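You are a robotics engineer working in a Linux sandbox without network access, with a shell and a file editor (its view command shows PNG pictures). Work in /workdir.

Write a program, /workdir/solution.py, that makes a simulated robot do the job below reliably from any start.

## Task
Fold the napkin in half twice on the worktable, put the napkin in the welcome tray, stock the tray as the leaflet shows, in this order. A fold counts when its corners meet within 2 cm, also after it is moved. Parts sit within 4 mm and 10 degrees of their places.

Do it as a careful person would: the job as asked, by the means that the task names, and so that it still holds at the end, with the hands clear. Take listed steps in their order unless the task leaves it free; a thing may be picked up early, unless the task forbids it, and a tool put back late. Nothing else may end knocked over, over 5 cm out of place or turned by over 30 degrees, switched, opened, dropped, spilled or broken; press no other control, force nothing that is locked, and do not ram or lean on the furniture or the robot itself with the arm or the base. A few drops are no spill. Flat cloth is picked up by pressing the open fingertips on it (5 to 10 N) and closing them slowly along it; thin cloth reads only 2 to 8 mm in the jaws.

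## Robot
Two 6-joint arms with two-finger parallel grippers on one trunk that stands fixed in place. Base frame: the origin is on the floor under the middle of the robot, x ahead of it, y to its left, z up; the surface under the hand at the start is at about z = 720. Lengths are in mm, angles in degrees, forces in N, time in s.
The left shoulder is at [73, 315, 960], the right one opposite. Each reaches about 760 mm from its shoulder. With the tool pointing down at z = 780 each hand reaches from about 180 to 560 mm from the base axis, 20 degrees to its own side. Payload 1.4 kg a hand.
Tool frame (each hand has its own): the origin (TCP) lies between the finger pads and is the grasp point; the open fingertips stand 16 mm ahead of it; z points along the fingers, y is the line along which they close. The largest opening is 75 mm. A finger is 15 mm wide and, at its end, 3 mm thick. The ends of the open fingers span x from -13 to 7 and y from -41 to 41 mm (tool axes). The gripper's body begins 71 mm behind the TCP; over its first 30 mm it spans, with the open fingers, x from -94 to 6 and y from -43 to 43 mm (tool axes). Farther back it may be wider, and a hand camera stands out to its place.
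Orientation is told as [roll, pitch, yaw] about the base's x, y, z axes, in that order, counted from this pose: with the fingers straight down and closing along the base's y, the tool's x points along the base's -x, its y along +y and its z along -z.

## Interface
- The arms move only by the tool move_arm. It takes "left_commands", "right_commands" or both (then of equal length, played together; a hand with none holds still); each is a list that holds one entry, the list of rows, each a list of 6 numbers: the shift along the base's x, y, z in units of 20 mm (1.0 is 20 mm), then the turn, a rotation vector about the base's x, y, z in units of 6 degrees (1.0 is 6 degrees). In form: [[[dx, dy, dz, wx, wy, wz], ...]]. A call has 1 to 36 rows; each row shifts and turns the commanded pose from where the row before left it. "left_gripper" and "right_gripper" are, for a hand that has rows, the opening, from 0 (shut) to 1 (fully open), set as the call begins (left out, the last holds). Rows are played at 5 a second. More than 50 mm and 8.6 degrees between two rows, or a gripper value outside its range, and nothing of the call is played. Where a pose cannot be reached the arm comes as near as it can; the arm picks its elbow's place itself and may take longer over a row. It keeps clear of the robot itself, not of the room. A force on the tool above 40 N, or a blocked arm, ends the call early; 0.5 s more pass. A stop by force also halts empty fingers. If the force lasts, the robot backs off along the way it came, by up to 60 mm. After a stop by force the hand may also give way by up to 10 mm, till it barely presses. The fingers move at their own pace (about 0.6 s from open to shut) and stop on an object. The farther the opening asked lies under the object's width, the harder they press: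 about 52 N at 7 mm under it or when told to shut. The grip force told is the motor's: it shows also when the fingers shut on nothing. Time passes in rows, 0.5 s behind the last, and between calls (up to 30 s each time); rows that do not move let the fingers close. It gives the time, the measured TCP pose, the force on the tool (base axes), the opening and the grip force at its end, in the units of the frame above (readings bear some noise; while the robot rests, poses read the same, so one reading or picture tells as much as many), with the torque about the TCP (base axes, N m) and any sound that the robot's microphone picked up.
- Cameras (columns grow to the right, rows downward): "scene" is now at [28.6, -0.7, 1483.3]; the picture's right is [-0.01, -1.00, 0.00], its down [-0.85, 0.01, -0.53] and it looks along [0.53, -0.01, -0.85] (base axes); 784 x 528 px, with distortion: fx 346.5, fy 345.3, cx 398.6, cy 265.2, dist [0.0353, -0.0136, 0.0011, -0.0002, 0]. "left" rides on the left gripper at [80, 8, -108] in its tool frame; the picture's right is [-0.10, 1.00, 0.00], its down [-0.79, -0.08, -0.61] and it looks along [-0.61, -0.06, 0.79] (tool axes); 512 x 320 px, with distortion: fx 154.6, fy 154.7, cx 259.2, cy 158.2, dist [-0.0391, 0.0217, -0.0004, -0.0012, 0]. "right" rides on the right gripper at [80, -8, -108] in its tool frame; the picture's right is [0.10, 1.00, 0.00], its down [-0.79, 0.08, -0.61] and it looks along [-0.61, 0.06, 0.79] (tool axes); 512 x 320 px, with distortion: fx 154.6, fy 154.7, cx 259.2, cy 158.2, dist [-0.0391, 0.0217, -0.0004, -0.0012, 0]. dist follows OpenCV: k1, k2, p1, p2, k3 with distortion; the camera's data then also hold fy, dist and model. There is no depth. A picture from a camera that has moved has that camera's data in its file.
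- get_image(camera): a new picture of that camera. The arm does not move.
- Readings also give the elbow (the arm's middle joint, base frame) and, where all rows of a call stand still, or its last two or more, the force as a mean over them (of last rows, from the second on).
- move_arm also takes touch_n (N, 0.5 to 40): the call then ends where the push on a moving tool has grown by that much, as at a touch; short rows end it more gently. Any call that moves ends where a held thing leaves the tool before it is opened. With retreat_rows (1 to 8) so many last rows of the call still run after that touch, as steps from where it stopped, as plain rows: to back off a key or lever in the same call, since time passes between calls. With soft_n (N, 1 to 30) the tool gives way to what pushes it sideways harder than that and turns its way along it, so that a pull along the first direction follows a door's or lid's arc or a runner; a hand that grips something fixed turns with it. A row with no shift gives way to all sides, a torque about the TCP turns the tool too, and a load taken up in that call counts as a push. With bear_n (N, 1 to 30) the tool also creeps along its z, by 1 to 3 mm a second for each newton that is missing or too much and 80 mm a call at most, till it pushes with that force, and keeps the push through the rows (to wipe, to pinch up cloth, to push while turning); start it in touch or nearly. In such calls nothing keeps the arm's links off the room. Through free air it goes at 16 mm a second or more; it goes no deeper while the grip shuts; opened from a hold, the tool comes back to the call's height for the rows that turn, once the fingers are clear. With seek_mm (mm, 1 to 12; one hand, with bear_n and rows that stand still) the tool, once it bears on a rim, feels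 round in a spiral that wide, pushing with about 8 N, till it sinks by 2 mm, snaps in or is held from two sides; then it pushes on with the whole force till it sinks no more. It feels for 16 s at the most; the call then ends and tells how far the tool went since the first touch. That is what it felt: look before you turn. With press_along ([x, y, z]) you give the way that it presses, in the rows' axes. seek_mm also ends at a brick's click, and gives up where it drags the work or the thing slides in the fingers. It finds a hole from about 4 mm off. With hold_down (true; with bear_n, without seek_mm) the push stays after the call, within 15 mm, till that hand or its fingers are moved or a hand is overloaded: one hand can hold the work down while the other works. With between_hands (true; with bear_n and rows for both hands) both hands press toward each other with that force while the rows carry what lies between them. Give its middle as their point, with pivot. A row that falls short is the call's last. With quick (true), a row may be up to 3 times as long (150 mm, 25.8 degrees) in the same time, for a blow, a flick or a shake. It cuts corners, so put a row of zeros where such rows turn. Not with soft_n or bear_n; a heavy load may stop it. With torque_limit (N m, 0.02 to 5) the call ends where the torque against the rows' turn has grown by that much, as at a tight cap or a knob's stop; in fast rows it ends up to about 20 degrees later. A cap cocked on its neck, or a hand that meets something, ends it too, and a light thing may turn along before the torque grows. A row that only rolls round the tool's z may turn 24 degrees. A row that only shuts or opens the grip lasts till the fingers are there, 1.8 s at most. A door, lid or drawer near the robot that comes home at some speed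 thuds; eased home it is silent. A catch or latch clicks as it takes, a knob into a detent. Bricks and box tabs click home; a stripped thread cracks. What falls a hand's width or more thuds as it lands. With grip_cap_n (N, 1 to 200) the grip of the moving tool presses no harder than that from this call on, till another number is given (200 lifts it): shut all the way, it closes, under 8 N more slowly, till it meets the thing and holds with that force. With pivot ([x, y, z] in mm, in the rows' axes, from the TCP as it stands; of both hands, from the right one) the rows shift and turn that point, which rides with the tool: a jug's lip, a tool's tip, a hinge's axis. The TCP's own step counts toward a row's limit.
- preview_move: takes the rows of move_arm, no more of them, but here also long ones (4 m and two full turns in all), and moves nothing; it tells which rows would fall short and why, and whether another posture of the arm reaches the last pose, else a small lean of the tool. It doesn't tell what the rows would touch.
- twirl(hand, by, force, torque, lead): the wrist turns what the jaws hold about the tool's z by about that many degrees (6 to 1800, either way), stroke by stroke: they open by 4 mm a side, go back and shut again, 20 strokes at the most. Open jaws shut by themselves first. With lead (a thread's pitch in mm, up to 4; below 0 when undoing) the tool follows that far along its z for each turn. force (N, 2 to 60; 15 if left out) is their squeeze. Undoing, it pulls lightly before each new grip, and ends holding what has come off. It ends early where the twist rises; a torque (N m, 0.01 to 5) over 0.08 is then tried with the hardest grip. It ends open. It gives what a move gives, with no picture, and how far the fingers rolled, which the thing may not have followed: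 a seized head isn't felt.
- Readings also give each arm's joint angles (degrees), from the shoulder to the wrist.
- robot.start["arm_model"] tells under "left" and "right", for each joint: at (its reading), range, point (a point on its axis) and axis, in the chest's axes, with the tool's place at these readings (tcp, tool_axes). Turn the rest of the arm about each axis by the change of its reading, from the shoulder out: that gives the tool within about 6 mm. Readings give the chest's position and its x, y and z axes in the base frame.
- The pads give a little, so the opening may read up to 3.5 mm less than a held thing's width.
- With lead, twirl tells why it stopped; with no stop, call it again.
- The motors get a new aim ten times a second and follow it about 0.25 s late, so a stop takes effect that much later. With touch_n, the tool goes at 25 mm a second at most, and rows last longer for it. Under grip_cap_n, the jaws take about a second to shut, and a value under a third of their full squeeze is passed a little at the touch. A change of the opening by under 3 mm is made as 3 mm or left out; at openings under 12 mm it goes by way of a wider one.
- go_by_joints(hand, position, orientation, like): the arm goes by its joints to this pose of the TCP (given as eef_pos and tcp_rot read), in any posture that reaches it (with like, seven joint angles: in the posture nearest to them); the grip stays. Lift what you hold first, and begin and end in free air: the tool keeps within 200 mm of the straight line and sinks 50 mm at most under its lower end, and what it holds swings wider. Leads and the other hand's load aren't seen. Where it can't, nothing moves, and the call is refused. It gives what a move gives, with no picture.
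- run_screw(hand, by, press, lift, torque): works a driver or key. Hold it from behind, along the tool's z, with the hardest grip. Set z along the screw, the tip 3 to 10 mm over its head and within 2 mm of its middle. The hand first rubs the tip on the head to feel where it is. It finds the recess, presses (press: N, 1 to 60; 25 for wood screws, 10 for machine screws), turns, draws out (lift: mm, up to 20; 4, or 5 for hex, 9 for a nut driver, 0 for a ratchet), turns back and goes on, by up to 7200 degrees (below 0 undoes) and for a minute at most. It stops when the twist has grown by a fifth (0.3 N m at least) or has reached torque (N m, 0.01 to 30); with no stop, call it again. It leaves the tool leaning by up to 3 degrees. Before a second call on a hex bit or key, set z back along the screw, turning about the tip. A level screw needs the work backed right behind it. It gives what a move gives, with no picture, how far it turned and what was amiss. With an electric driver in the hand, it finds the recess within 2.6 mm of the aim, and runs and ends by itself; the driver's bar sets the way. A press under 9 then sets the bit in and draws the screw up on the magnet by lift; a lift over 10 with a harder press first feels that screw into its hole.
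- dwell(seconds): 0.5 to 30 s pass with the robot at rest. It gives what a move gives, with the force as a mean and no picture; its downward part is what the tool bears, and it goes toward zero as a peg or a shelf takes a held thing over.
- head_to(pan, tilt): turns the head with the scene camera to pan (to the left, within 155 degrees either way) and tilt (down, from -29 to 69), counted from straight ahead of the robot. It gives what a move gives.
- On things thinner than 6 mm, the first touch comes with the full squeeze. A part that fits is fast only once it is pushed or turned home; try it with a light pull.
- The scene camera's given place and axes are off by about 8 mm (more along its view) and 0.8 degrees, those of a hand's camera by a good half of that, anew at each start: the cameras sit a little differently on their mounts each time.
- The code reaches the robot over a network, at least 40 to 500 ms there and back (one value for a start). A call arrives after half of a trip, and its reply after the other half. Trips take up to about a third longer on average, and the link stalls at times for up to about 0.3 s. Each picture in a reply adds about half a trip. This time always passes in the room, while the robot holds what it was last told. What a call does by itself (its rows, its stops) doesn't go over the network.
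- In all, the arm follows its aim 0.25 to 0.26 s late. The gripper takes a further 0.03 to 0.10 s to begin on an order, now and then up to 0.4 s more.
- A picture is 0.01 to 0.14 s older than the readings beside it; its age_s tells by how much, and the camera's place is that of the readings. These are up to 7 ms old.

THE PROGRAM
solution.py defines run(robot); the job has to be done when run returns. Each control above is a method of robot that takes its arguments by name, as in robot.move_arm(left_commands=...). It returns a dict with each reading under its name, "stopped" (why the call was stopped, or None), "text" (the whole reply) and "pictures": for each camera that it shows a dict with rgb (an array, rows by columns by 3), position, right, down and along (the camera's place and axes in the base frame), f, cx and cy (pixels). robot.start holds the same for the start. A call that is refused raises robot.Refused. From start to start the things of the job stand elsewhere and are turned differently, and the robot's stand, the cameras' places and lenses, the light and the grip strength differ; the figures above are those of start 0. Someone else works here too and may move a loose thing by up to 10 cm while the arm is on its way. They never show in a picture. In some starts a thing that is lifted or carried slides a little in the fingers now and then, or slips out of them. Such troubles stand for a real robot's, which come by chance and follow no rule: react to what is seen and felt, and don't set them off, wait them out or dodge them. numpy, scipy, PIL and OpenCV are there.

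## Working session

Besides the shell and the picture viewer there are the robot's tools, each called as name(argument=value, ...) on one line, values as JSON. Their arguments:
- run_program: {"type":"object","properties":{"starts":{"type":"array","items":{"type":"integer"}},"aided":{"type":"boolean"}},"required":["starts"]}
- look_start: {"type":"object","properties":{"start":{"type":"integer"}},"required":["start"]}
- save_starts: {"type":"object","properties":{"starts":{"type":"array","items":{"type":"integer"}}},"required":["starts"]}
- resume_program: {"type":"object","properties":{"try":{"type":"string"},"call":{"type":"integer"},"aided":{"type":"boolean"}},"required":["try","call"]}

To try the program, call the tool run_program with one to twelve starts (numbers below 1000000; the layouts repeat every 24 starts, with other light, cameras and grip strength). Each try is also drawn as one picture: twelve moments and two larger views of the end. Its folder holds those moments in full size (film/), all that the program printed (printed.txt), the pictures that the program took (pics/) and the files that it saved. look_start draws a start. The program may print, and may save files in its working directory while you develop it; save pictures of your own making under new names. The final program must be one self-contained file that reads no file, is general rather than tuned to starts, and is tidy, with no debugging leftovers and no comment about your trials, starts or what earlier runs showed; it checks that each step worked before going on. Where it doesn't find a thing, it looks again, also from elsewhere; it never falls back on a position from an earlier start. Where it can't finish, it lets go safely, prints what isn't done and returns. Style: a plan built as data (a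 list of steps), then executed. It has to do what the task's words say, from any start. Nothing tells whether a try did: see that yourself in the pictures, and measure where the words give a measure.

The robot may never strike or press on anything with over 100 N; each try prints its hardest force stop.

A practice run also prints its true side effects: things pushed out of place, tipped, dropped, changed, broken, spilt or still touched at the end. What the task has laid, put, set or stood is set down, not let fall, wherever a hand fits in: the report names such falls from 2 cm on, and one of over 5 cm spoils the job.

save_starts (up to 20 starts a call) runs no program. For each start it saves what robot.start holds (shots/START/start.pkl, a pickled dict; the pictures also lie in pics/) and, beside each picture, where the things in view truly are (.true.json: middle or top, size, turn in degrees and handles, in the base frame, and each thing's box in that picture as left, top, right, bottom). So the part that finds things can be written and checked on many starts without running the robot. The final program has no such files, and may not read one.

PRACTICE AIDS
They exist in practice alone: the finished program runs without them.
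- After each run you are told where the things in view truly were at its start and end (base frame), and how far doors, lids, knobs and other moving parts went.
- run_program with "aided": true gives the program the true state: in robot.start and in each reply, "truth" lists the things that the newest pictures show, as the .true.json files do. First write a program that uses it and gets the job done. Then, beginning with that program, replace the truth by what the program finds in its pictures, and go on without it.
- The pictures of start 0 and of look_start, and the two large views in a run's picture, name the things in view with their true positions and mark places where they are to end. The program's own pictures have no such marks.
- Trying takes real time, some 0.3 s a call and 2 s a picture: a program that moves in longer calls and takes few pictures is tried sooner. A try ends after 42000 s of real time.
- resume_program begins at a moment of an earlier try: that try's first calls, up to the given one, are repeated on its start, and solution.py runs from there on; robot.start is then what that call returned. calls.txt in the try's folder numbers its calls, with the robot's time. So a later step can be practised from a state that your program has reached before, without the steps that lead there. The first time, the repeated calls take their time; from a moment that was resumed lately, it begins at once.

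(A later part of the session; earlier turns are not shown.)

run_program(starts=[1248,1249,1250,1251,1252,1253,1254,1255,1256,1257,1258,1259])

```text
start 1248: the program ran to its end; ended at 3999 s after 1530 calls; force stops 1, the hardest at 48 N; side effects: none; picture: runs/135_start1248/film.png
truly, at the start (base frame, mm): napkin middle [457.0, 40.0, 742.0], its own corners [[462.0, 38.0, 720.0], [503.0, -40.0, 725.0], [401.0, 6.0, 721.0], [464.0, 132.0, 721.0]], 20% lying open; worktable top [660.0, -5.0, 720.0], turned -90.0 degrees; welcome tray top [536.0, -276.0, 726.0], turned 166.0 degrees; welcome tray middle [521.0, -337.0, 734.0], turned 166.0 degrees; schnapps flask middle [333.0, 363.0, 790.0], turned -149.0 degrees; cranberry jam jar middle [661.0, 262.0, 740.0], turned -86.0 degrees; apricot jam jar middle [267.0, 301.0, 740.0], turned 87.0 degrees; little honey jar middle [602.0, 360.0, 753.0], turned -122.0 degrees; pewter cup middle [539.0, 404.0, 751.0], turned 52.0 degrees; pewter cup middle [424.0, 365.0, 751.0], turned -92.0 degrees; souvenir cow bell middle [422.0, 285.0, 757.0], turned -92.0 degrees; wooden heart middle [410.0, 481.0, 730.0], turned 179.0 degrees; pantry board middle [463.0, 324.0, 724.0], turned -92.0 degrees
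truly, at the end (base frame, mm): napkin middle [505.0, 52.0, 725.0], its own corners [[413.0, 188.0, 725.0], [427.0, -102.0, 721.0], [460.0, -72.0, 728.0], [474.0, 197.0, 729.0]], 53% lying open; worktable top [660.0, -5.0, 720.0], turned -90.0 degrees; welcome tray top [536.0, -276.0, 726.0], turned 166.0 degrees; welcome tray middle [521.0, -337.0, 734.0], turned 166.0 degrees; schnapps flask middle [333.0, 363.0, 790.0], turned -149.0 degrees; cranberry jam jar middle [661.0, 262.0, 740.0], turned -86.0 degrees; apricot jam jar middle [267.0, 301.0, 740.0], turned 87.0 degrees; little honey jar middle [602.0, 360.0, 753.0], turned -122.0 degrees; pewter cup middle [539.0, 404.0, 751.0], turned 52.0 degrees; pewter cup middle [424.0, 365.0, 751.0], turned -92.0 degrees; souvenir cow bell middle [422.0, 285.0, 757.0], turned -92.0 degrees; wooden heart middle [410.0, 481.0, 730.0], turned 179.0 degrees
Done: find the things on the table
Done: make room beside the tray
Done: spread the napkin
Done: fold the napkin in half
Done: turn the napkin
Did not work: fold the napkin in half again
Done: spread the napkin
Done: fold the napkin in half
Done: turn the napkin
Did not work: fold the napkin in half again
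Done: spread the napkin
Done: fold the napkin in half
Done: turn the napkin
Did not work: fold the napkin in half again
Done: spread the napkin
Done: fold the napkin in half
Done: turn the napkin
Did not work: fold the napkin in half again
Did not work: spread the napkin
Stopped: the corners of the napkin do not come together. Not done: spread the napkin; fold the napkin in half; turn the napkin; fold the napkin in half again; put the napkin in the tray; set the flask in the tray; set the jars in the tray; set the heart and the bell in the tray; set the cups in the tray; check the parts in the tray; leave the tray where it stood

start 1249: the program ran to its end; ended at 5053 s after 2069 calls; force stops 0; side effects: none; picture: runs/135_start1249/film.png
truly, at the start (base frame, mm): napkin middle [457.0, -60.0, 742.0], its own corners [[462.0, -62.0, 720.0], [503.0, -140.0, 725.0], [401.0, -94.0, 721.0], [464.0, 32.0, 721.0]], 20% lying open; worktable top [660.0, -105.0, 720.0], turned -90.0 degrees; welcome tray top [431.0, -384.0, 726.0], turned -90.0 degrees; welcome tray middle [494.0, -384.0, 734.0], turned -90.0 degrees; schnapps flask middle [609.0, 392.0, 740.0], turned 180.0 degrees; cranberry jam jar middle [654.0, 196.0, 740.0], turned 95.0 degrees; apricot jam jar middle [322.0, 159.0, 753.0], turned 1.0 degrees; little honey jar middle [534.0, 312.0, 753.0], turned -153.0 degrees; pewter cup middle [360.0, 285.0, 751.0], turned 122.0 degrees; pewter cup middle [420.0, 270.0, 751.0], turned -90.0 degrees; souvenir cow bell middle [420.0, 190.0, 757.0], turned -90.0 degrees; wooden heart middle [369.0, 155.0, 759.0], turned 92.0 degrees; pantry board middle [460.0, 230.0, 724.0], turned -90.0 degrees
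truly, at the end (base frame, mm): napkin middle [387.0, -369.0, 731.0], its own corners [[417.0, -273.0, 729.0], [424.0, -281.0, 736.0], [427.0, -281.0, 738.0], [437.0, -285.0, 734.0]], 26% lying open; worktable top [660.0, -105.0, 720.0], turned -90.0 degrees; welcome tray top [401.0, -378.0, 726.0], turned -89.0 degrees; welcome tray middle [464.0, -378.0, 734.0], turned -89.0 degrees; schnapps flask middle [611.0, -293.0, 787.0], turned 46.0 degrees; cranberry jam jar middle [611.0, -349.0, 750.0], turned 28.0 degrees; apricot jam jar middle [609.0, -404.0, 750.0], turned 108.0 degrees; little honey jar middle [610.0, -458.0, 750.0], turned 80.0 degrees; pewter cup middle [543.0, -458.0, 748.0], turned -74.0 degrees; pewter cup middle [539.0, -294.0, 751.0], turned -78.0 degrees; souvenir cow bell middle [542.0, -351.0, 754.0], turned -89.0 degrees; wooden heart middle [544.0, -406.0, 756.0], turned -89.0 degrees
Done: find the things on the table
Done: make room beside the tray
Done: spread the napkin
Done: fold the napkin in half
Done: turn the napkin
Did not work: fold the napkin in half again
Done: spread the napkin
Did not work: fold the napkin in half
Done: spread the napkin
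Done: fold the napkin in half
Done: turn the napkin
Did not work: fold the napkin in half again
Done: spread the napkin
Done: fold the napkin in half
Done: turn the napkin
Did not work: fold the napkin in half again
Done: spread the napkin
Done: fold the napkin in half
Done: turn the napkin
Done: fold the napkin in half again
Done: put the napkin in the tray
Done: set the flask in the tray
Done: set the jars in the tray
Done: set the heart and the bell in the tray
Done: set the cups in the tray
Done: check the parts in the tray
Done: leave the tray where it stood
The napkin is folded twice and lies in the stocked tray.

start 1250: the program ran to its end; ended at 4150 s after 1839 calls; force stops 0; side effects: none; picture: runs/135_start1250/film.png
truly, at the start (base frame, mm): napkin middle [507.0, 90.0, 742.0], its own corners [[512.0, 88.0, 720.0], [553.0, 10.0, 725.0], [451.0, 56.0, 721.0], [514.0, 182.0, 721.0]], 20% lying open; worktable top [710.0, 45.0, 720.0], turned -90.0 degrees; welcome tray top [589.0, -256.0, 726.0], turned 158.0 degrees; welcome tray middle [565.0, -314.0, 734.0], turned 158.0 degrees; schnapps flask middle [622.0, 447.0, 790.0], turned -78.0 degrees; cranberry jam jar middle [638.0, 369.0, 753.0], turned -78.0 degrees; apricot jam jar middle [387.0, 305.0, 753.0], turned -1.0 degrees; little honey jar middle [565.0, 354.0, 753.0], turned -78.0 degrees; pewter cup middle [501.0, 464.0, 751.0], turned 85.0 degrees; pewter cup middle [429.0, 436.0, 751.0], turned -13.0 degrees; souvenir cow bell middle [446.0, 292.0, 757.0], turned 97.0 degrees; wooden heart middle [394.0, 359.0, 759.0], turned -172.0 degrees; pantry board middle [522.0, 386.0, 724.0], turned -78.0 degrees
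truly, at the end (base frame, mm): napkin middle [592.0, -253.0, 730.0], its own corners [[596.0, -153.0, 743.0], [600.0, -157.0, 727.0], [586.0, -153.0, 728.0], [594.0, -155.0, 733.0]], 26% lying open; worktable top [710.0, 45.0, 720.0], turned -90.0 degrees; welcome tray top [589.0, -256.0, 726.0], turned 158.0 degrees; welcome tray middle [565.0, -314.0, 734.0], turned 158.0 degrees; schnapps flask middle [586.0, -482.0, 787.0], turned -3.0 degrees; cranberry jam jar middle [532.0, -460.0, 750.0], turned -39.0 degrees; apricot jam jar middle [482.0, -439.0, 750.0], turned 12.0 degrees; little honey jar middle [434.0, -418.0, 750.0], turned 158.0 degrees; pewter cup middle [460.0, -355.0, 748.0], turned -59.0 degrees; pewter cup middle [609.0, -418.0, 748.0], turned 50.0 degrees; souvenir cow bell middle [558.0, -397.0, 754.0], turned -17.0 degrees; wooden heart middle [507.0, -376.0, 756.0], turned 163.0 degrees
Done: find the things on the table
Done: make room beside the tray
Done: spread the napkin
Done: fold the napkin in half
Done: turn the napkin
Did not work: fold the napkin in half again
Done: spread the napkin
Done: fold the napkin in half
Done: turn the napkin
Did not work: fold the napkin in half again
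Done: spread the napkin
Done: fold the napkin in half
Done: turn the napkin
Done: fold the napkin in half again
Done: put the napkin in the tray
Done: set the flask in the tray
Done: set the jars in the tray
Done: set the heart and the bell in the tray
Done: set the cups in the tray
Done: check the parts in the tray
Done: leave the tray where it stood
The napkin is folded twice and lies in the stocked tray.

start 1251: the program ran to its end; ended at 3398 s after 1331 calls; force stops 3, the hardest at 40 N; side effects: none; picture: runs/135_start1251/film.png
truly, at the start (base frame, mm): napkin middle [457.0, 40.0, 742.0], its own corners [[462.0, 38.0, 720.0], [503.0, -40.0, 725.0], [401.0, 6.0, 721.0], [464.0, 132.0, 721.0]], 20% lying open; worktable top [660.0, -5.0, 720.0], turned -90.0 degrees; welcome tray top [536.0, -342.0, 726.0], turned 124.0 degrees; welcome tray middle [484.0, -378.0, 734.0], turned 124.0 degrees; schnapps flask middle [494.0, 492.0, 740.0], turned -1.0 degrees; cranberry jam jar middle [652.0, 255.0, 740.0], turned 93.0 degrees; apricot jam jar middle [351.0, 200.0, 740.0], turned 1.0 degrees; little honey jar middle [495.0, 290.0, 753.0], turned -90.0 degrees; pewter cup middle [495.0, 370.0, 751.0], turned -90.0 degrees; pewter cup middle [367.0, 412.0, 751.0], turned 123.0 degrees; souvenir cow bell middle [420.0, 290.0, 757.0], turned -90.0 degrees; wooden heart middle [280.0, 363.0, 730.0], turned 129.0 degrees; pantry board middle [460.0, 330.0, 724.0], turned -90.0 degrees
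truly, at the end (base frame, mm): napkin middle [452.0, -14.0, 723.0], its own corners [[301.0, -143.0, 736.0], [325.0, 128.0, 724.0], [580.0, 130.0, 728.0], [555.0, -119.0, 721.0]], 85% lying open; worktable top [660.0, -5.0, 720.0], turned -90.0 degrees; welcome tray top [536.0, -342.0, 726.0], turned 124.0 degrees; welcome tray middle [484.0, -378.0, 734.0], turned 124.0 degrees; schnapps flask middle [494.0, 492.0, 740.0], turned -1.0 degrees; cranberry jam jar middle [652.0, 255.0, 740.0], turned 93.0 degrees; apricot jam jar middle [351.0, 200.0, 740.0], turned 2.0 degrees; little honey jar middle [495.0, 290.0, 753.0], turned -90.0 degrees; pewter cup middle [495.0, 370.0, 751.0], turned -90.0 degrees; pewter cup middle [367.0, 412.0, 751.0], turned 123.0 degrees; souvenir cow bell middle [420.0, 290.0, 757.0], turned -90.0 degrees; wooden heart middle [280.0, 363.0, 730.0], turned 129.0 degrees
Done: find the things on the table
Done: make room beside the tray
Done: spread the napkin
Done: fold the napkin in half
Done: turn the napkin
Did not work: fold the napkin in half again
Done: spread the napkin
Done: fold the napkin in half
Done: turn the napkin
Did not work: fold the napkin in half again
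Did not work: spread the napkin
Stopped: the corners of the napkin do not come together. Not done: spread the napkin; fold the napkin in half; turn the napkin; fold the napkin in half again; put the napkin in the tray; set the flask in the tray; set the jars in the tray; set the heart and the bell in the tray; set the cups in the tray; check the parts in the tray; leave the tray where it stood

start 1252: the program ran to its end; ended at 2758 s after 1312 calls; force stops 0; side effects: none; picture: runs/135_start1252/film.png
truly, at the start (base frame, mm): napkin middle [507.0, -60.0, 742.0], its own corners [[512.0, -62.0, 720.0], [553.0, -140.0, 725.0], [451.0, -94.0, 721.0], [514.0, 32.0, 721.0]], 20% lying open; worktable top [710.0, -105.0, 720.0], turned -90.0 degrees; welcome tray top [546.0, -400.0, 726.0], turned 156.0 degrees; welcome tray middle [520.0, -457.0, 734.0], turned 156.0 degrees; schnapps flask middle [651.0, 252.0, 790.0], turned -50.0 degrees; cranberry jam jar middle [388.0, 215.0, 753.0], turned 89.0 degrees; apricot jam jar middle [316.0, 316.0, 740.0], turned -93.0 degrees; little honey jar middle [545.0, 190.0, 753.0], turned -90.0 degrees; pewter cup middle [560.0, 358.0, 736.0], turned -4.0 degrees; pewter cup middle [647.0, 361.0, 736.0], turned 178.0 degrees; souvenir cow bell middle [470.0, 190.0, 757.0], turned -90.0 degrees; wooden heart middle [434.0, 311.0, 759.0], turned -64.0 degrees; pantry board middle [510.0, 230.0, 724.0], turned -90.0 degrees
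truly, at the end (base frame, mm): napkin middle [539.0, -361.0, 730.0], its own corners [[536.0, -263.0, 741.0], [557.0, -271.0, 740.0], [557.0, -271.0, 743.0], [538.0, -263.0, 736.0]], 26% lying open; worktable top [710.0, -105.0, 720.0], turned -90.0 degrees; welcome tray top [528.0, -375.0, 726.0], turned 157.0 degrees; welcome tray middle [504.0, -433.0, 734.0], turned 157.0 degrees; schnapps flask middle [522.0, -601.0, 787.0], turned -105.0 degrees; cranberry jam jar middle [474.0, -581.0, 750.0], turned -5.0 degrees; apricot jam jar middle [421.0, -557.0, 750.0], turned 174.0 degrees; little honey jar middle [373.0, -535.0, 750.0], turned -173.0 degrees; pewter cup middle [549.0, -535.0, 748.0], turned -150.0 degrees; pewter cup middle [399.0, -475.0, 748.0], turned -24.0 degrees; souvenir cow bell middle [500.0, -517.0, 754.0], turned -25.0 degrees; wooden heart middle [448.0, -495.0, 756.0], turned -24.0 degrees
Done: find the things on the table
Done: make room beside the tray
Done: spread the napkin
Done: fold the napkin in half
Done: turn the napkin
Did not work: fold the napkin in half again
Done: spread the napkin
Done: fold the napkin in half
Done: turn the napkin
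Done: fold the napkin in half again
Done: put the napkin in the tray
Done: set the flask in the tray
Done: set the jars in the tray
Done: set the heart and the bell in the tray
Done: set the cups in the tray
Done: check the parts in the tray
Done: leave the tray where it stood
The napkin is folded twice and lies in the stocked tray.

start 1253: the program ran to its end; ended at 2579 s after 1178 calls; force stops 1, the hardest at 40 N; side effects: none; picture: runs/135_start1253/film.png
truly, at the start (base frame, mm): napkin middle [457.0, 40.0, 742.0], its own corners [[462.0, 38.0, 720.0], [503.0, -40.0, 725.0], [401.0, 6.0, 721.0], [464.0, 132.0, 721.0]], 20% lying open; worktable top [660.0, -5.0, 720.0], turned -90.0 degrees; welcome tray top [485.0, -279.0, 726.0], turned 180.0 degrees; welcome tray middle [485.0, -342.0, 734.0], turned 180.0 degrees; schnapps flask middle [541.0, 495.0, 740.0], turned 1.0 degrees; cranberry jam jar middle [592.0, 264.0, 753.0], turned -176.0 degrees; apricot jam jar middle [258.0, 251.0, 739.0], turned 107.0 degrees; little honey jar middle [644.0, 383.0, 740.0], turned -89.0 degrees; pewter cup middle [487.0, 371.0, 751.0], turned -88.0 degrees; pewter cup middle [398.0, 463.0, 736.0], turned -8.0 degrees; souvenir cow bell middle [415.0, 288.0, 757.0], turned -88.0 degrees; wooden heart middle [311.0, 468.0, 730.0], turned 8.0 degrees; pantry board middle [454.0, 329.0, 724.0], turned -88.0 degrees
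truly, at the end (base frame, mm): napkin middle [504.0, -275.0, 729.0], its own corners [[481.0, -181.0, 727.0], [488.0, -180.0, 727.0], [489.0, -177.0, 738.0], [488.0, -176.0, 731.0]], 26% lying open; worktable top [660.0, -5.0, 720.0], turned -90.0 degrees; welcome tray top [488.0, -279.0, 726.0], turned -180.0 degrees; welcome tray middle [488.0, -342.0, 734.0], turned -180.0 degrees; schnapps flask middle [573.0, -489.0, 787.0], turned 75.0 degrees; cranberry jam jar middle [518.0, -487.0, 750.0], turned -82.0 degrees; apricot jam jar middle [460.0, -487.0, 750.0], turned 166.0 degrees; little honey jar middle [408.0, -487.0, 750.0], turned 6.0 degrees; pewter cup middle [570.0, -419.0, 748.0], turned -90.0 degrees; pewter cup middle [408.0, -421.0, 748.0], turned 98.0 degrees; souvenir cow bell middle [515.0, -418.0, 754.0], turned 2.0 degrees; wooden heart middle [460.0, -421.0, 756.0], turned 9.0 degrees
Done: find the things on the table
Done: make room beside the tray
Done: spread the napkin
Done: fold the napkin in half
Done: turn the napkin
Did not work: fold the napkin in half again
Done: spread the napkin
Done: fold the napkin in half
Done: turn the napkin
Done: fold the napkin in half again
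Done: put the napkin in the tray
Done: set the flask in the tray
Done: set the jars in the tray
Done: set the heart and the bell in the tray
Done: set the cups in the tray
Done: check the parts in the tray
Done: leave the tray where it stood
The napkin is folded twice and lies in the stocked tray.

start 1254: the program ran to its end; ended at 4304 s after 1967 calls; force stops 0; side effects: none; picture: runs/135_start1254/film.png
truly, at the start (base frame, mm): napkin middle [507.0, 40.0, 742.0], its own corners [[512.0, 38.0, 720.0], [553.0, -40.0, 725.0], [451.0, 6.0, 721.0], [514.0, 132.0, 721.0]], 20% lying open; worktable top [710.0, -5.0, 720.0], turned -90.0 degrees; welcome tray top [526.0, -356.0, 726.0], turned 30.0 degrees; welcome tray middle [494.0, -302.0, 734.0], turned 30.0 degrees; schnapps flask middle [604.0, 418.0, 790.0], turned 39.0 degrees; cranberry jam jar middle [688.0, 304.0, 740.0], turned 89.0 degrees; apricot jam jar middle [392.0, 195.0, 740.0], turned 7.0 degrees; little honey jar middle [530.0, 292.0, 753.0], turned -86.0 degrees; pewter cup middle [525.0, 372.0, 751.0], turned -86.0 degrees; pewter cup middle [357.0, 353.0, 751.0], turned 159.0 degrees; souvenir cow bell middle [441.0, 409.0, 757.0], turned -107.0 degrees; wooden heart middle [313.0, 444.0, 729.0], turned 37.0 degrees; pantry board middle [493.0, 330.0, 724.0], turned -86.0 degrees
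truly, at the end (base frame, mm): napkin middle [505.0, -360.0, 729.0], its own corners [[528.0, -261.0, 730.0], [538.0, -265.0, 727.0], [530.0, -267.0, 739.0], [523.0, -266.0, 732.0]], 27% lying open; worktable top [710.0, -5.0, 720.0], turned -90.0 degrees; welcome tray top [532.0, -382.0, 726.0], turned 31.0 degrees; welcome tray middle [500.0, -328.0, 734.0], turned 31.0 degrees; schnapps flask middle [354.0, -247.0, 787.0], turned 121.0 degrees; cranberry jam jar middle [401.0, -216.0, 750.0], turned 12.0 degrees; apricot jam jar middle [448.0, -190.0, 750.0], turned -18.0 degrees; little honey jar middle [497.0, -161.0, 750.0], turned -123.0 degrees; pewter cup middle [390.0, -303.0, 748.0], turned -168.0 degrees; pewter cup middle [530.0, -219.0, 748.0], turned 105.0 degrees; souvenir cow bell middle [438.0, -275.0, 754.0], turned -149.0 degrees; wooden heart middle [484.0, -247.0, 756.0], turned -149.0 degrees
Done: find the things on the table
Done: make room beside the tray
Done: spread the napkin
Done: fold the napkin in half
Done: turn the napkin
Did not work: fold the napkin in half again
Done: spread the napkin
Done: fold the napkin in half
Done: turn the napkin
Did not work: fold the napkin in half again
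Done: spread the napkin
Done: fold the napkin in half
Done: turn the napkin
Did not work: fold the napkin in half again
Done: spread the napkin
Done: fold the napkin in half
Done: turn the napkin
Done: fold the napkin in half again
Done: put the napkin in the tray
Done: set the flask in the tray
Done: set the jars in the tray
Done: set the heart and the bell in the tray
Done: set the cups in the tray
Done: check the parts in the tray
Done: leave the tray where it stood
The napkin is folded twice and lies in the stocked tray.

start 1255: the program ran to its end; ended at 3629 s after 1360 calls; force stops 0; side effects: none; picture: runs/135_start1255/film.png
truly, at the start (base frame, mm): napkin middle [507.0, -110.0, 742.0], its own corners [[512.0, -112.0, 720.0], [553.0, -190.0, 725.0], [451.0, -144.0, 721.0], [514.0, -18.0, 721.0]], 20% lying open; worktable top [710.0, -155.0, 720.0], turned -90.0 degrees; welcome tray top [506.0, -583.0, 726.0], turned -81.0 degrees; welcome tray middle [568.0, -573.0, 734.0], turned -81.0 degrees; schnapps flask middle [639.0, 242.0, 790.0], turned -35.0 degrees; cranberry jam jar middle [654.0, 165.0, 753.0], turned 92.0 degrees; apricot jam jar middle [378.0, 53.0, 740.0], turned 176.0 degrees; little honey jar middle [547.0, 137.0, 753.0], turned -92.0 degrees; pewter cup middle [408.0, 206.0, 751.0], turned 5.0 degrees; pewter cup middle [549.0, 315.0, 736.0], turned 173.0 degrees; souvenir cow bell middle [472.0, 140.0, 757.0], turned -92.0 degrees; wooden heart middle [413.0, 261.0, 759.0], turned 108.0 degrees; pantry board middle [513.0, 178.0, 724.0], turned -92.0 degrees
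truly, at the end (base frame, mm): napkin middle [563.0, -94.0, 736.0], its own corners [[618.0, -183.0, 750.0], [544.0, -88.0, 720.0], [451.0, 29.0, 728.0], [518.0, -59.0, 757.0]], 26% lying open; worktable top [710.0, -155.0, 720.0], turned -90.0 degrees; welcome tray top [503.0, -575.0, 726.0], turned -81.0 degrees; welcome tray middle [565.0, -566.0, 734.0], turned -81.0 degrees; schnapps flask middle [639.0, 242.0, 790.0], turned -35.0 degrees; cranberry jam jar middle [654.0, 165.0, 753.0], turned 92.0 degrees; apricot jam jar middle [446.0, 349.0, 744.0], turned -27.0 degrees; little honey jar middle [547.0, 137.0, 753.0], turned -92.0 degrees; pewter cup middle [408.0, 206.0, 751.0], turned 5.0 degrees; pewter cup middle [549.0, 315.0, 736.0], turned 173.0 degrees; souvenir cow bell middle [472.0, 140.0, 757.0], turned -92.0 degrees; wooden heart middle [413.0, 261.0, 759.0], turned 108.0 degrees
Done: find the things on the table
Done: make room beside the tray
Done: spread the napkin
Done: fold the napkin in half
Done: turn the napkin
Did not work: fold the napkin in half again
Done: spread the napkin
Done: fold the napkin in half
Done: turn the napkin
Did not work: fold the napkin in half again
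Done: spread the napkin
Done: fold the napkin in half
Done: turn the napkin
Did not work: fold the napkin in half again
Did not work: spread the napkin
Stopped: the corners of the napkin do not come together. Not done: spread the napkin; fold the napkin in half; turn the napkin; fold the napkin in half again; put the napkin in the tray; set the flask in the tray; set the jars in the tray; set the heart and the bell in the tray; set the cups in the tray; check the parts in the tray; leave the tray where it stood

start 1256: the program ran to its end; ended at 3892 s after 1613 calls; force stops 1, the hardest at 55 N; side effects: none; picture: runs/135_start1256/film.png
truly, at the start (base frame, mm): napkin middle [457.0, -110.0, 742.0], its own corners [[462.0, -112.0, 720.0], [503.0, -190.0, 725.0], [401.0, -144.0, 721.0], [464.0, -18.0, 721.0]], 20% lying open; worktable top [660.0, -155.0, 720.0], turned -90.0 degrees; welcome tray top [424.0, -521.0, 726.0], turned -109.0 degrees; welcome tray middle [484.0, -542.0, 734.0], turned -109.0 degrees; schnapps flask middle [545.0, 251.0, 790.0], turned -126.0 degrees; cranberry jam jar middle [601.0, 118.0, 753.0], turned 89.0 degrees; apricot jam jar middle [313.0, 124.0, 753.0], turned -146.0 degrees; little honey jar middle [595.0, 184.0, 753.0], turned -83.0 degrees; pewter cup middle [263.0, 209.0, 736.0], turned -89.0 degrees; pewter cup middle [462.0, 259.0, 751.0], turned -26.0 degrees; souvenir cow bell middle [420.0, 140.0, 757.0], turned -90.0 degrees; wooden heart middle [370.0, 313.0, 730.0], turned 179.0 degrees; pantry board middle [460.0, 180.0, 724.0], turned -90.0 degrees
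truly, at the end (base frame, mm): napkin middle [444.0, -505.0, 730.0], its own corners [[434.0, -409.0, 740.0], [440.0, -426.0, 736.0], [446.0, -406.0, 727.0], [441.0, -412.0, 739.0]], 26% lying open; worktable top [660.0, -155.0, 720.0], turned -90.0 degrees; welcome tray top [418.0, -506.0, 726.0], turned -109.0 degrees; welcome tray middle [478.0, -526.0, 734.0], turned -109.0 degrees; schnapps flask middle [545.0, 252.0, 790.0], turned -127.0 degrees; cranberry jam jar middle [600.0, 118.0, 753.0], turned 89.0 degrees; apricot jam jar middle [312.0, 126.0, 753.0], turned -147.0 degrees; little honey jar middle [595.0, 184.0, 753.0], turned -83.0 degrees; pewter cup middle [263.0, 209.0, 736.0], turned -89.0 degrees; pewter cup middle [462.0, 260.0, 751.0], turned -27.0 degrees; souvenir cow bell middle [420.0, 141.0, 757.0], turned -90.0 degrees; wooden heart middle [370.0, 313.0, 730.0], turned 179.0 degrees
Done: find the things on the table
Done: make room beside the tray
Done: spread the napkin
Done: fold the napkin in half
Did not work: turn the napkin
Done: spread the napkin
Done: fold the napkin in half
Done: turn the napkin
Did not work: fold the napkin in half again
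Did not work: spread the napkin
Done: spread the napkin
Done: fold the napkin in half
Done: turn the napkin
Did not work: fold the napkin in half again
Done: spread the napkin
Done: fold the napkin in half
Done: turn the napkin
Done: fold the napkin in half again
Did not work: put the napkin in the tray
Stopped: the corners of the napkin do not come together. Not done: spread the napkin; fold the napkin in half; turn the napkin; fold the napkin in half again; put the napkin in the tray; set the flask in the tray; set the jars in the tray; set the heart and the bell in the tray; set the cups in the tray; check the parts in the tray; leave the tray where it stood

start 1257: the program ran to its end; ended at 3055 s after 1291 calls; force stops 0; side effects: none; picture: runs/135_start1257/film.png
truly, at the start (base frame, mm): napkin middle [507.0, -110.0, 742.0], its own corners [[512.0, -112.0, 720.0], [553.0, -190.0, 725.0], [451.0, -144.0, 721.0], [514.0, -18.0, 721.0]], 20% lying open; worktable top [710.0, -155.0, 720.0], turned -90.0 degrees; welcome tray top [520.0, -568.0, 726.0], turned -16.0 degrees; welcome tray middle [537.0, -507.0, 734.0], turned -16.0 degrees; schnapps flask middle [644.0, 270.0, 790.0], turned 3.0 degrees; cranberry jam jar middle [699.0, 158.0, 740.0], turned 92.0 degrees; apricot jam jar middle [399.0, 180.0, 753.0], turned -168.0 degrees; little honey jar middle [541.0, 152.0, 753.0], turned -90.0 degrees; pewter cup middle [548.0, 261.0, 751.0], turned -29.0 degrees; pewter cup middle [380.0, 58.0, 736.0], turned 178.0 degrees; souvenir cow bell middle [466.0, 153.0, 757.0], turned -90.0 degrees; wooden heart middle [369.0, 243.0, 759.0], turned 150.0 degrees; pantry board middle [507.0, 193.0, 724.0], turned -90.0 degrees
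truly, at the end (base frame, mm): napkin middle [474.0, -543.0, 730.0], its own corners [[451.0, -449.0, 740.0], [452.0, -449.0, 729.0], [449.0, -448.0, 730.0], [446.0, -451.0, 738.0]], 25% lying open; worktable top [710.0, -155.0, 720.0], turned -90.0 degrees; welcome tray top [485.0, -569.0, 726.0], turned -18.0 degrees; welcome tray middle [505.0, -509.0, 734.0], turned -18.0 degrees; schnapps flask middle [473.0, -345.0, 787.0], turned -74.0 degrees; cranberry jam jar middle [525.0, -362.0, 750.0], turned 55.0 degrees; apricot jam jar middle [577.0, -380.0, 750.0], turned 153.0 degrees; little honey jar middle [628.0, -396.0, 750.0], turned 176.0 degrees; pewter cup middle [608.0, -461.0, 748.0], turned -97.0 degrees; pewter cup middle [452.0, -409.0, 748.0], turned 145.0 degrees; souvenir cow bell middle [504.0, -428.0, 754.0], turned 161.0 degrees; wooden heart middle [557.0, -445.0, 756.0], turned 161.0 degrees
Done: find the things on the table
Done: make room beside the tray
Done: spread the napkin
Done: fold the napkin in half
Done: turn the napkin
Did not work: fold the napkin in half again
Done: spread the napkin
Done: fold the napkin in half
Done: turn the napkin
Did not work: fold the napkin in half again
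Done: spread the napkin
Done: fold the napkin in half
Done: turn the napkin
Done: fold the napkin in half again
Done: put the napkin in the tray
Done: set the flask in the tray
Done: set the jars in the tray
Done: set the heart and the bell in the tray
Done: set the cups in the tray
Done: check the parts in the tray
Done: leave the tray where it stood
The napkin is folded twice and lies in the stocked tray.

start 1258: the program ran to its end; ended at 3492 s after 1396 calls; force stops 0; side effects: none; picture: runs/135_start1258/film.png
truly, at the start (base frame, mm): napkin middle [507.0, -10.0, 742.0], its own corners [[512.0, -12.0, 720.0], [553.0, -90.0, 725.0], [451.0, -44.0, 721.0], [514.0, 82.0, 721.0]], 20% lying open; worktable top [710.0, -55.0, 720.0], turned -90.0 degrees; welcome tray top [593.0, -430.0, 726.0], turned 83.0 degrees; welcome tray middle [530.0, -422.0, 734.0], turned 83.0 degrees; schnapps flask middle [624.0, 436.0, 740.0], turned 179.0 degrees; cranberry jam jar middle [652.0, 237.0, 753.0], turned -150.0 degrees; apricot jam jar middle [380.0, 210.0, 753.0], turned -137.0 degrees; little honey jar middle [545.0, 240.0, 753.0], turned -90.0 degrees; pewter cup middle [712.0, 300.0, 736.0], turned -105.0 degrees; pewter cup middle [471.0, 343.0, 751.0], turned 57.0 degrees; souvenir cow bell middle [314.0, 311.0, 736.0], turned -90.0 degrees; wooden heart middle [353.0, 429.0, 730.0], turned -170.0 degrees; pantry board middle [510.0, 280.0, 724.0], turned -90.0 degrees
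truly, at the end (base frame, mm): napkin middle [489.0, 7.0, 724.0], its own corners [[351.0, 108.0, 721.0], [343.0, -130.0, 722.0], [620.0, -129.0, 740.0], [614.0, 125.0, 724.0]], 80% lying open; worktable top [710.0, -55.0, 720.0], turned -90.0 degrees; welcome tray top [593.0, -430.0, 726.0], turned 83.0 degrees; welcome tray middle [530.0, -422.0, 734.0], turned 83.0 degrees; schnapps flask middle [624.0, 436.0, 740.0], turned 179.0 degrees; cranberry jam jar middle [652.0, 237.0, 753.0], turned -150.0 degrees; apricot jam jar middle [380.0, 210.0, 753.0], turned -137.0 degrees; little honey jar middle [545.0, 240.0, 753.0], turned -90.0 degrees; pewter cup middle [712.0, 300.0, 736.0], turned -105.0 degrees; pewter cup middle [471.0, 343.0, 751.0], turned 57.0 degrees; souvenir cow bell middle [314.0, 311.0, 736.0], turned -90.0 degrees; wooden heart middle [353.0, 429.0, 730.0], turned -170.0 degrees
Done: find the things on the table
Done: make room beside the tray
Done: spread the napkin
Done: fold the napkin in half
Done: turn the napkin
Did not work: fold the napkin in half again
Did not work: spread the napkin
Stopped: the corners of the napkin do not come together. Not done: spread the napkin; fold the napkin in half; turn the napkin; fold the napkin in half again; put the napkin in the tray; set the flask in the tray; set the jars in the tray; set the heart and the bell in the tray; set the cups in the tray; check the parts in the tray; leave the tray where it stood

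start 1259: the program ran to its end; ended at 4902 s after 1939 calls; force stops 1, the hardest at 40 N; side effects: none; picture: runs/135_start1259/film.png
truly, at the start (base frame, mm): napkin middle [457.0, -60.0, 742.0], its own corners [[462.0, -62.0, 720.0], [503.0, -140.0, 725.0], [401.0, -94.0, 721.0], [464.0, 32.0, 721.0]], 20% lying open; worktable top [660.0, -105.0, 720.0], turned -90.0 degrees; welcome tray top [479.0, -417.0, 726.0], turned 9.0 degrees; welcome tray middle [470.0, -355.0, 734.0], turned 9.0 degrees; schnapps flask middle [687.0, 217.0, 740.0], turned 87.0 degrees; cranberry jam jar middle [570.0, 190.0, 753.0], turned -90.0 degrees; apricot jam jar middle [331.0, 94.0, 740.0], turned -5.0 degrees; little honey jar middle [262.0, 205.0, 739.0], turned 94.0 degrees; pewter cup middle [495.0, 270.0, 751.0], turned -90.0 degrees; pewter cup middle [420.0, 270.0, 751.0], turned -90.0 degrees; souvenir cow bell middle [420.0, 190.0, 757.0], turned -90.0 degrees; wooden heart middle [416.0, 369.0, 730.0], turned 180.0 degrees; pantry board middle [460.0, 230.0, 724.0], turned -90.0 degrees
truly, at the end (base frame, mm): napkin middle [474.0, -451.0, 730.0], its own corners [[532.0, -372.0, 727.0], [523.0, -381.0, 739.0], [530.0, -369.0, 733.0], [531.0, -368.0, 727.0]], 26% lying open; worktable top [660.0, -105.0, 720.0], turned -90.0 degrees; welcome tray top [478.0, -448.0, 726.0], turned 9.0 degrees; welcome tray middle [469.0, -385.0, 734.0], turned 9.0 degrees; schnapps flask middle [364.0, -253.0, 787.0], turned -134.0 degrees; cranberry jam jar middle [420.0, -244.0, 750.0], turned -16.0 degrees; apricot jam jar middle [471.0, -236.0, 750.0], turned 29.0 degrees; little honey jar middle [528.0, -229.0, 750.0], turned -29.0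 degrees; pewter cup middle [376.0, -320.0, 748.0], turned -81.0 degrees; pewter cup middle [539.0, -296.0, 748.0], turned 148.0 degrees; souvenir cow bell middle [431.0, -311.0, 754.0], turned -170.0 degrees; wooden heart middle [484.0, -303.0, 756.0], turned -172.0 degrees
Done: find the things on the table
Done: make room beside the tray
Done: spread the napkin
Done: fold the napkin in half
Done: turn the napkin
Did not work: fold the napkin in half again
Done: spread the napkin
Done: fold the napkin in half
Done: turn the napkin
Did not work: fold the napkin in half again
Done: spread the napkin
Done: fold the napkin in half
Done: turn the napkin
Done: fold the napkin in half again
Done: put the napkin in the tray
Done: set the flask in the tray
Done: set the jars in the tray
Done: set the heart and the bell in the tray
Done: set the cups in the tray
Done: check the parts in the tray
Done: leave the tray where it stood
The napkin is folded twice and lies in the stocked tray.
```

```bash
cd /workdir/runs/135_start1252; sed -n 1,8p calls.txt | cut -c1-260; grep -n "0\.96" calls.txt | head -5 | cut -c1-260; ls pics | head -12; ls pics | wc -l; ls pics | grep -c scene.png;  cat pics/$(ls pics | grep scene.json | sed -n 2p) | head -c 700; cd /workdir/dev; grep -n "class View" -A32 src/a_geometry.py | head -60; grep -n "def picture" -A8 src/c_arms.py; grep -h "RES packet" /workdir/runs/133_*/log.txt | cut -c1-150
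```

```text
1 4.6 s move_arm
2 5.7 s head_to
3 5.8 s get_image
4 7.2 s get_image
5 19.7 s move_arm
6 19.8 s get_image
7 21.3 s get_image
8 25.2 s move_arm
000_left.json
000_left.png
000_right.json
000_right.png
000_scene.json
000_scene.png
004_scene.json
004_scene.png
005_scene.json
005_scene.png
008_left.json
008_left.png
562
72
{"position": [28.6, 0.0, 1483.1], "right": [-0.0001, -1.0, 0.0], "down": [-0.8472, 0.0001, -0.5313], "along": [0.5313, 0.0, -0.8472], "f": 353.3, "cx": 398.6, "cy": 265.2, "fy": 352.1, "dist": [0.0353, -0.0136, 0.0011, -0.0002, 0], "model": "radial", "age_s": 0.036}167:class View:
168-    """A picture with its camera."""
169-
170-    def __init__(self, picture):
171-        self.rgb = picture['rgb']
172-        self.p = np.array(picture['position'], float)
173-        axes = np.array([picture['right'], picture['down'], picture['along']], float)
174-        self.R = Rotation.from_matrix(axes.T).as_matrix()
175-        self.K = np.array([[picture['f'], 0, picture['cx']], [0, picture['fy'], picture['cy']], [0, 0, 1.0]])
176-        self.dist = np.array(picture['dist'], float)
177-
178-    def placed(self, p, R):
179-        view = copy.copy(self)
180-        view.p, view.R = p, R
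181-        return view
182-
183-    def moved(self, shift, spin=np.zeros(3)):
184-        return self.placed(self.p + shift, turn(spin) @ self.R)
185-
186-    def project(self, points):
187-        c = (np.asarray(points, float) - self.p) @ self.R
188-        z = np.maximum(c[..., 2], 1e-3)
189-        x, y = np.clip(c[..., 0] / z, -3, 3), np.clip(c[..., 1] / z, -3, 3)
190-        k1, k2, p1, p2 = self.dist[:4]
191-        r2 = np.minimum(x * x + y * y, 4.0)
192-        g = 1 + k1 * r2 + k2 * r2 * r2
193-        u = x * g + 2 * p1 * x * y + p2 * (r2 + 2 * x * x)
194-        v = y * g + p1 * (r2 + 2 * y * y) + 2 * p2 * x * y
195-        return np.stack([u * self.K[0, 0] + self.K[0, 2], v * self.K[1, 1] + self.K[1, 2]], -1)
196-
197-    def rays(self, uv):
198-        uv = np.asarray(uv, float)
199-        n = cv2.undistortPointsIter(uv.reshape(-1, 1, 2), self.K, self.dist, None, None, (3, 20, 1e-6)).reshape(-1, 2)
257:    def picture(self, camera):
258-        return View(self.call('get_image', camera=camera)['pictures'][camera])
259-
260-    def play(self, tracks, pace=35.0, rest=1, grips=None, push=None, bear=None, pressing=False, loaded=False, **options):
261-        """Plays joint tracks together, at about `pace` mm a row. Returns why they ended early, if they did.
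262-
263-        The forces in `push` are built up in the rows of `rest`. With `pressing` a push that the hands already exert is kept.
264-        `loaded` hands may be held back by what they touch.
265-        """
[219 473s 1082r] RES packet False 32 [147. 170. 152. 158.] [10.  6. 13.  8.]
[219 473s 1082r] RES packet False 32 [147. 170. 152. 158.] [10.  6. 13.  8.]
[789 1816s 4081r] RES packet False 50 [145. 165. 152. 157.] [ 4.  7. 18.  7.]
[789 1816s 4081r] RES packet False 50 [145. 165. 152. 157.] [ 4.  7. 18.  7.]
[241 622s 1390r] RES packet False 24 [144. 164. 154. 151.] [ 6.  6. 17.  8.]
[241 622s 1390r] RES packet False 24 [144. 164. 154. 151.] [ 6.  6. 17.  8.]
[818 2141s 4961r] RES packet True 19 [138. 148. 153. 153.] [11.  6.  5.  7.]
[818 2141s 4961r] RES packet True 19 [138. 148. 153. 153.] [11.  6.  5.  7.]
[287 653s 1348r] RES packet False 26 [137. 157. 159. 152.] [ 7.  6. 15. 15.]
[287 653s 1348r] RES packet False 26 [137. 157. 159. 152.] [ 7.  6. 15. 15.]
[500 1138s 2262r] RES packet False 20 [140. 152. 153. 152.] [10.  5.  6. 15.]
[500 1138s 2262r] RES packet False 20 [140. 152. 153. 152.] [10.  5.  6. 15.]
[791 1824s 4437r] RES packet True 22 [143. 135. 149. 156.] [3. 2. 4. 4.]
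[791 1824s 4437r] RES packet True 22 [143. 135. 149. 156.] [3. 2. 4. 4.]
[305 777s 1540r] RES packet True 20 [146. 154. 145. 152.] [9. 7. 6. 8.]
[305 777s 1540r] RES packet True 20 [146. 154. 145. 152.] [9. 7. 6. 8.]
[666 1735s 3649r] RES packet False 22 [144. 166. 153. 154.] [ 2.  8. 13.  4.]
[666 1735s 3649r] RES packet False 22 [144. 166. 153. 154.] [ 2.  8. 13.  4.]
[191 476s 1193r] RES packet True 9 [145. 147. 147. 152.] [6. 3. 4. 6.]
[191 476s 1193r] RES packet True 9 [145. 147. 147. 152.] [6. 3. 4. 6.]
[498 1269s 2373r] RES packet True 12 [142. 150. 154. 156.] [ 8.  3.  4. 10.]
[498 1269s 2373r] RES packet True 12 [142. 150. 154. 156.] [ 8.  3.  4. 10.]
[473 1259s 2244r] RES packet True 15 [141. 150. 149. 156.] [2. 0. 5. 4.]
[473 1259s 2244r] RES packet True 15 [141. 150. 149. 156.] [2. 0. 5. 4.]
[215 486s 1102r] RES packet False 46 [152. 168. 151. 157.] [ 4.  8. 19.  8.]
[215 486s 1102r] RES packet False 46 [152. 168. 151. 157.] [ 4.  8. 19.  8.]
[237 529s 1180r] RES packet False 44 [148. 158. 152. 152.] [ 3. 10. 15. 13.]
[237 529s 1180r] RES packet False 44 [148. 158. 152. 152.] [ 3. 10. 15. 13.]
[566 1335s 2873r] RES packet False 28 [143. 155. 154. 150.] [ 6.  7. 10.  9.]
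[566 1335s 2873r] RES packet False 28 [143. 155. 154. 150.] [ 6.  7. 10.  9.]
[660 1500s 2934r] RES packet False 18 [140. 166. 149. 147.] [6. 8. 9. 5.]
[660 1500s 2934r] RES packet False 18 [140. 166. 149. 147.] [6. 8. 9. 5.]
```

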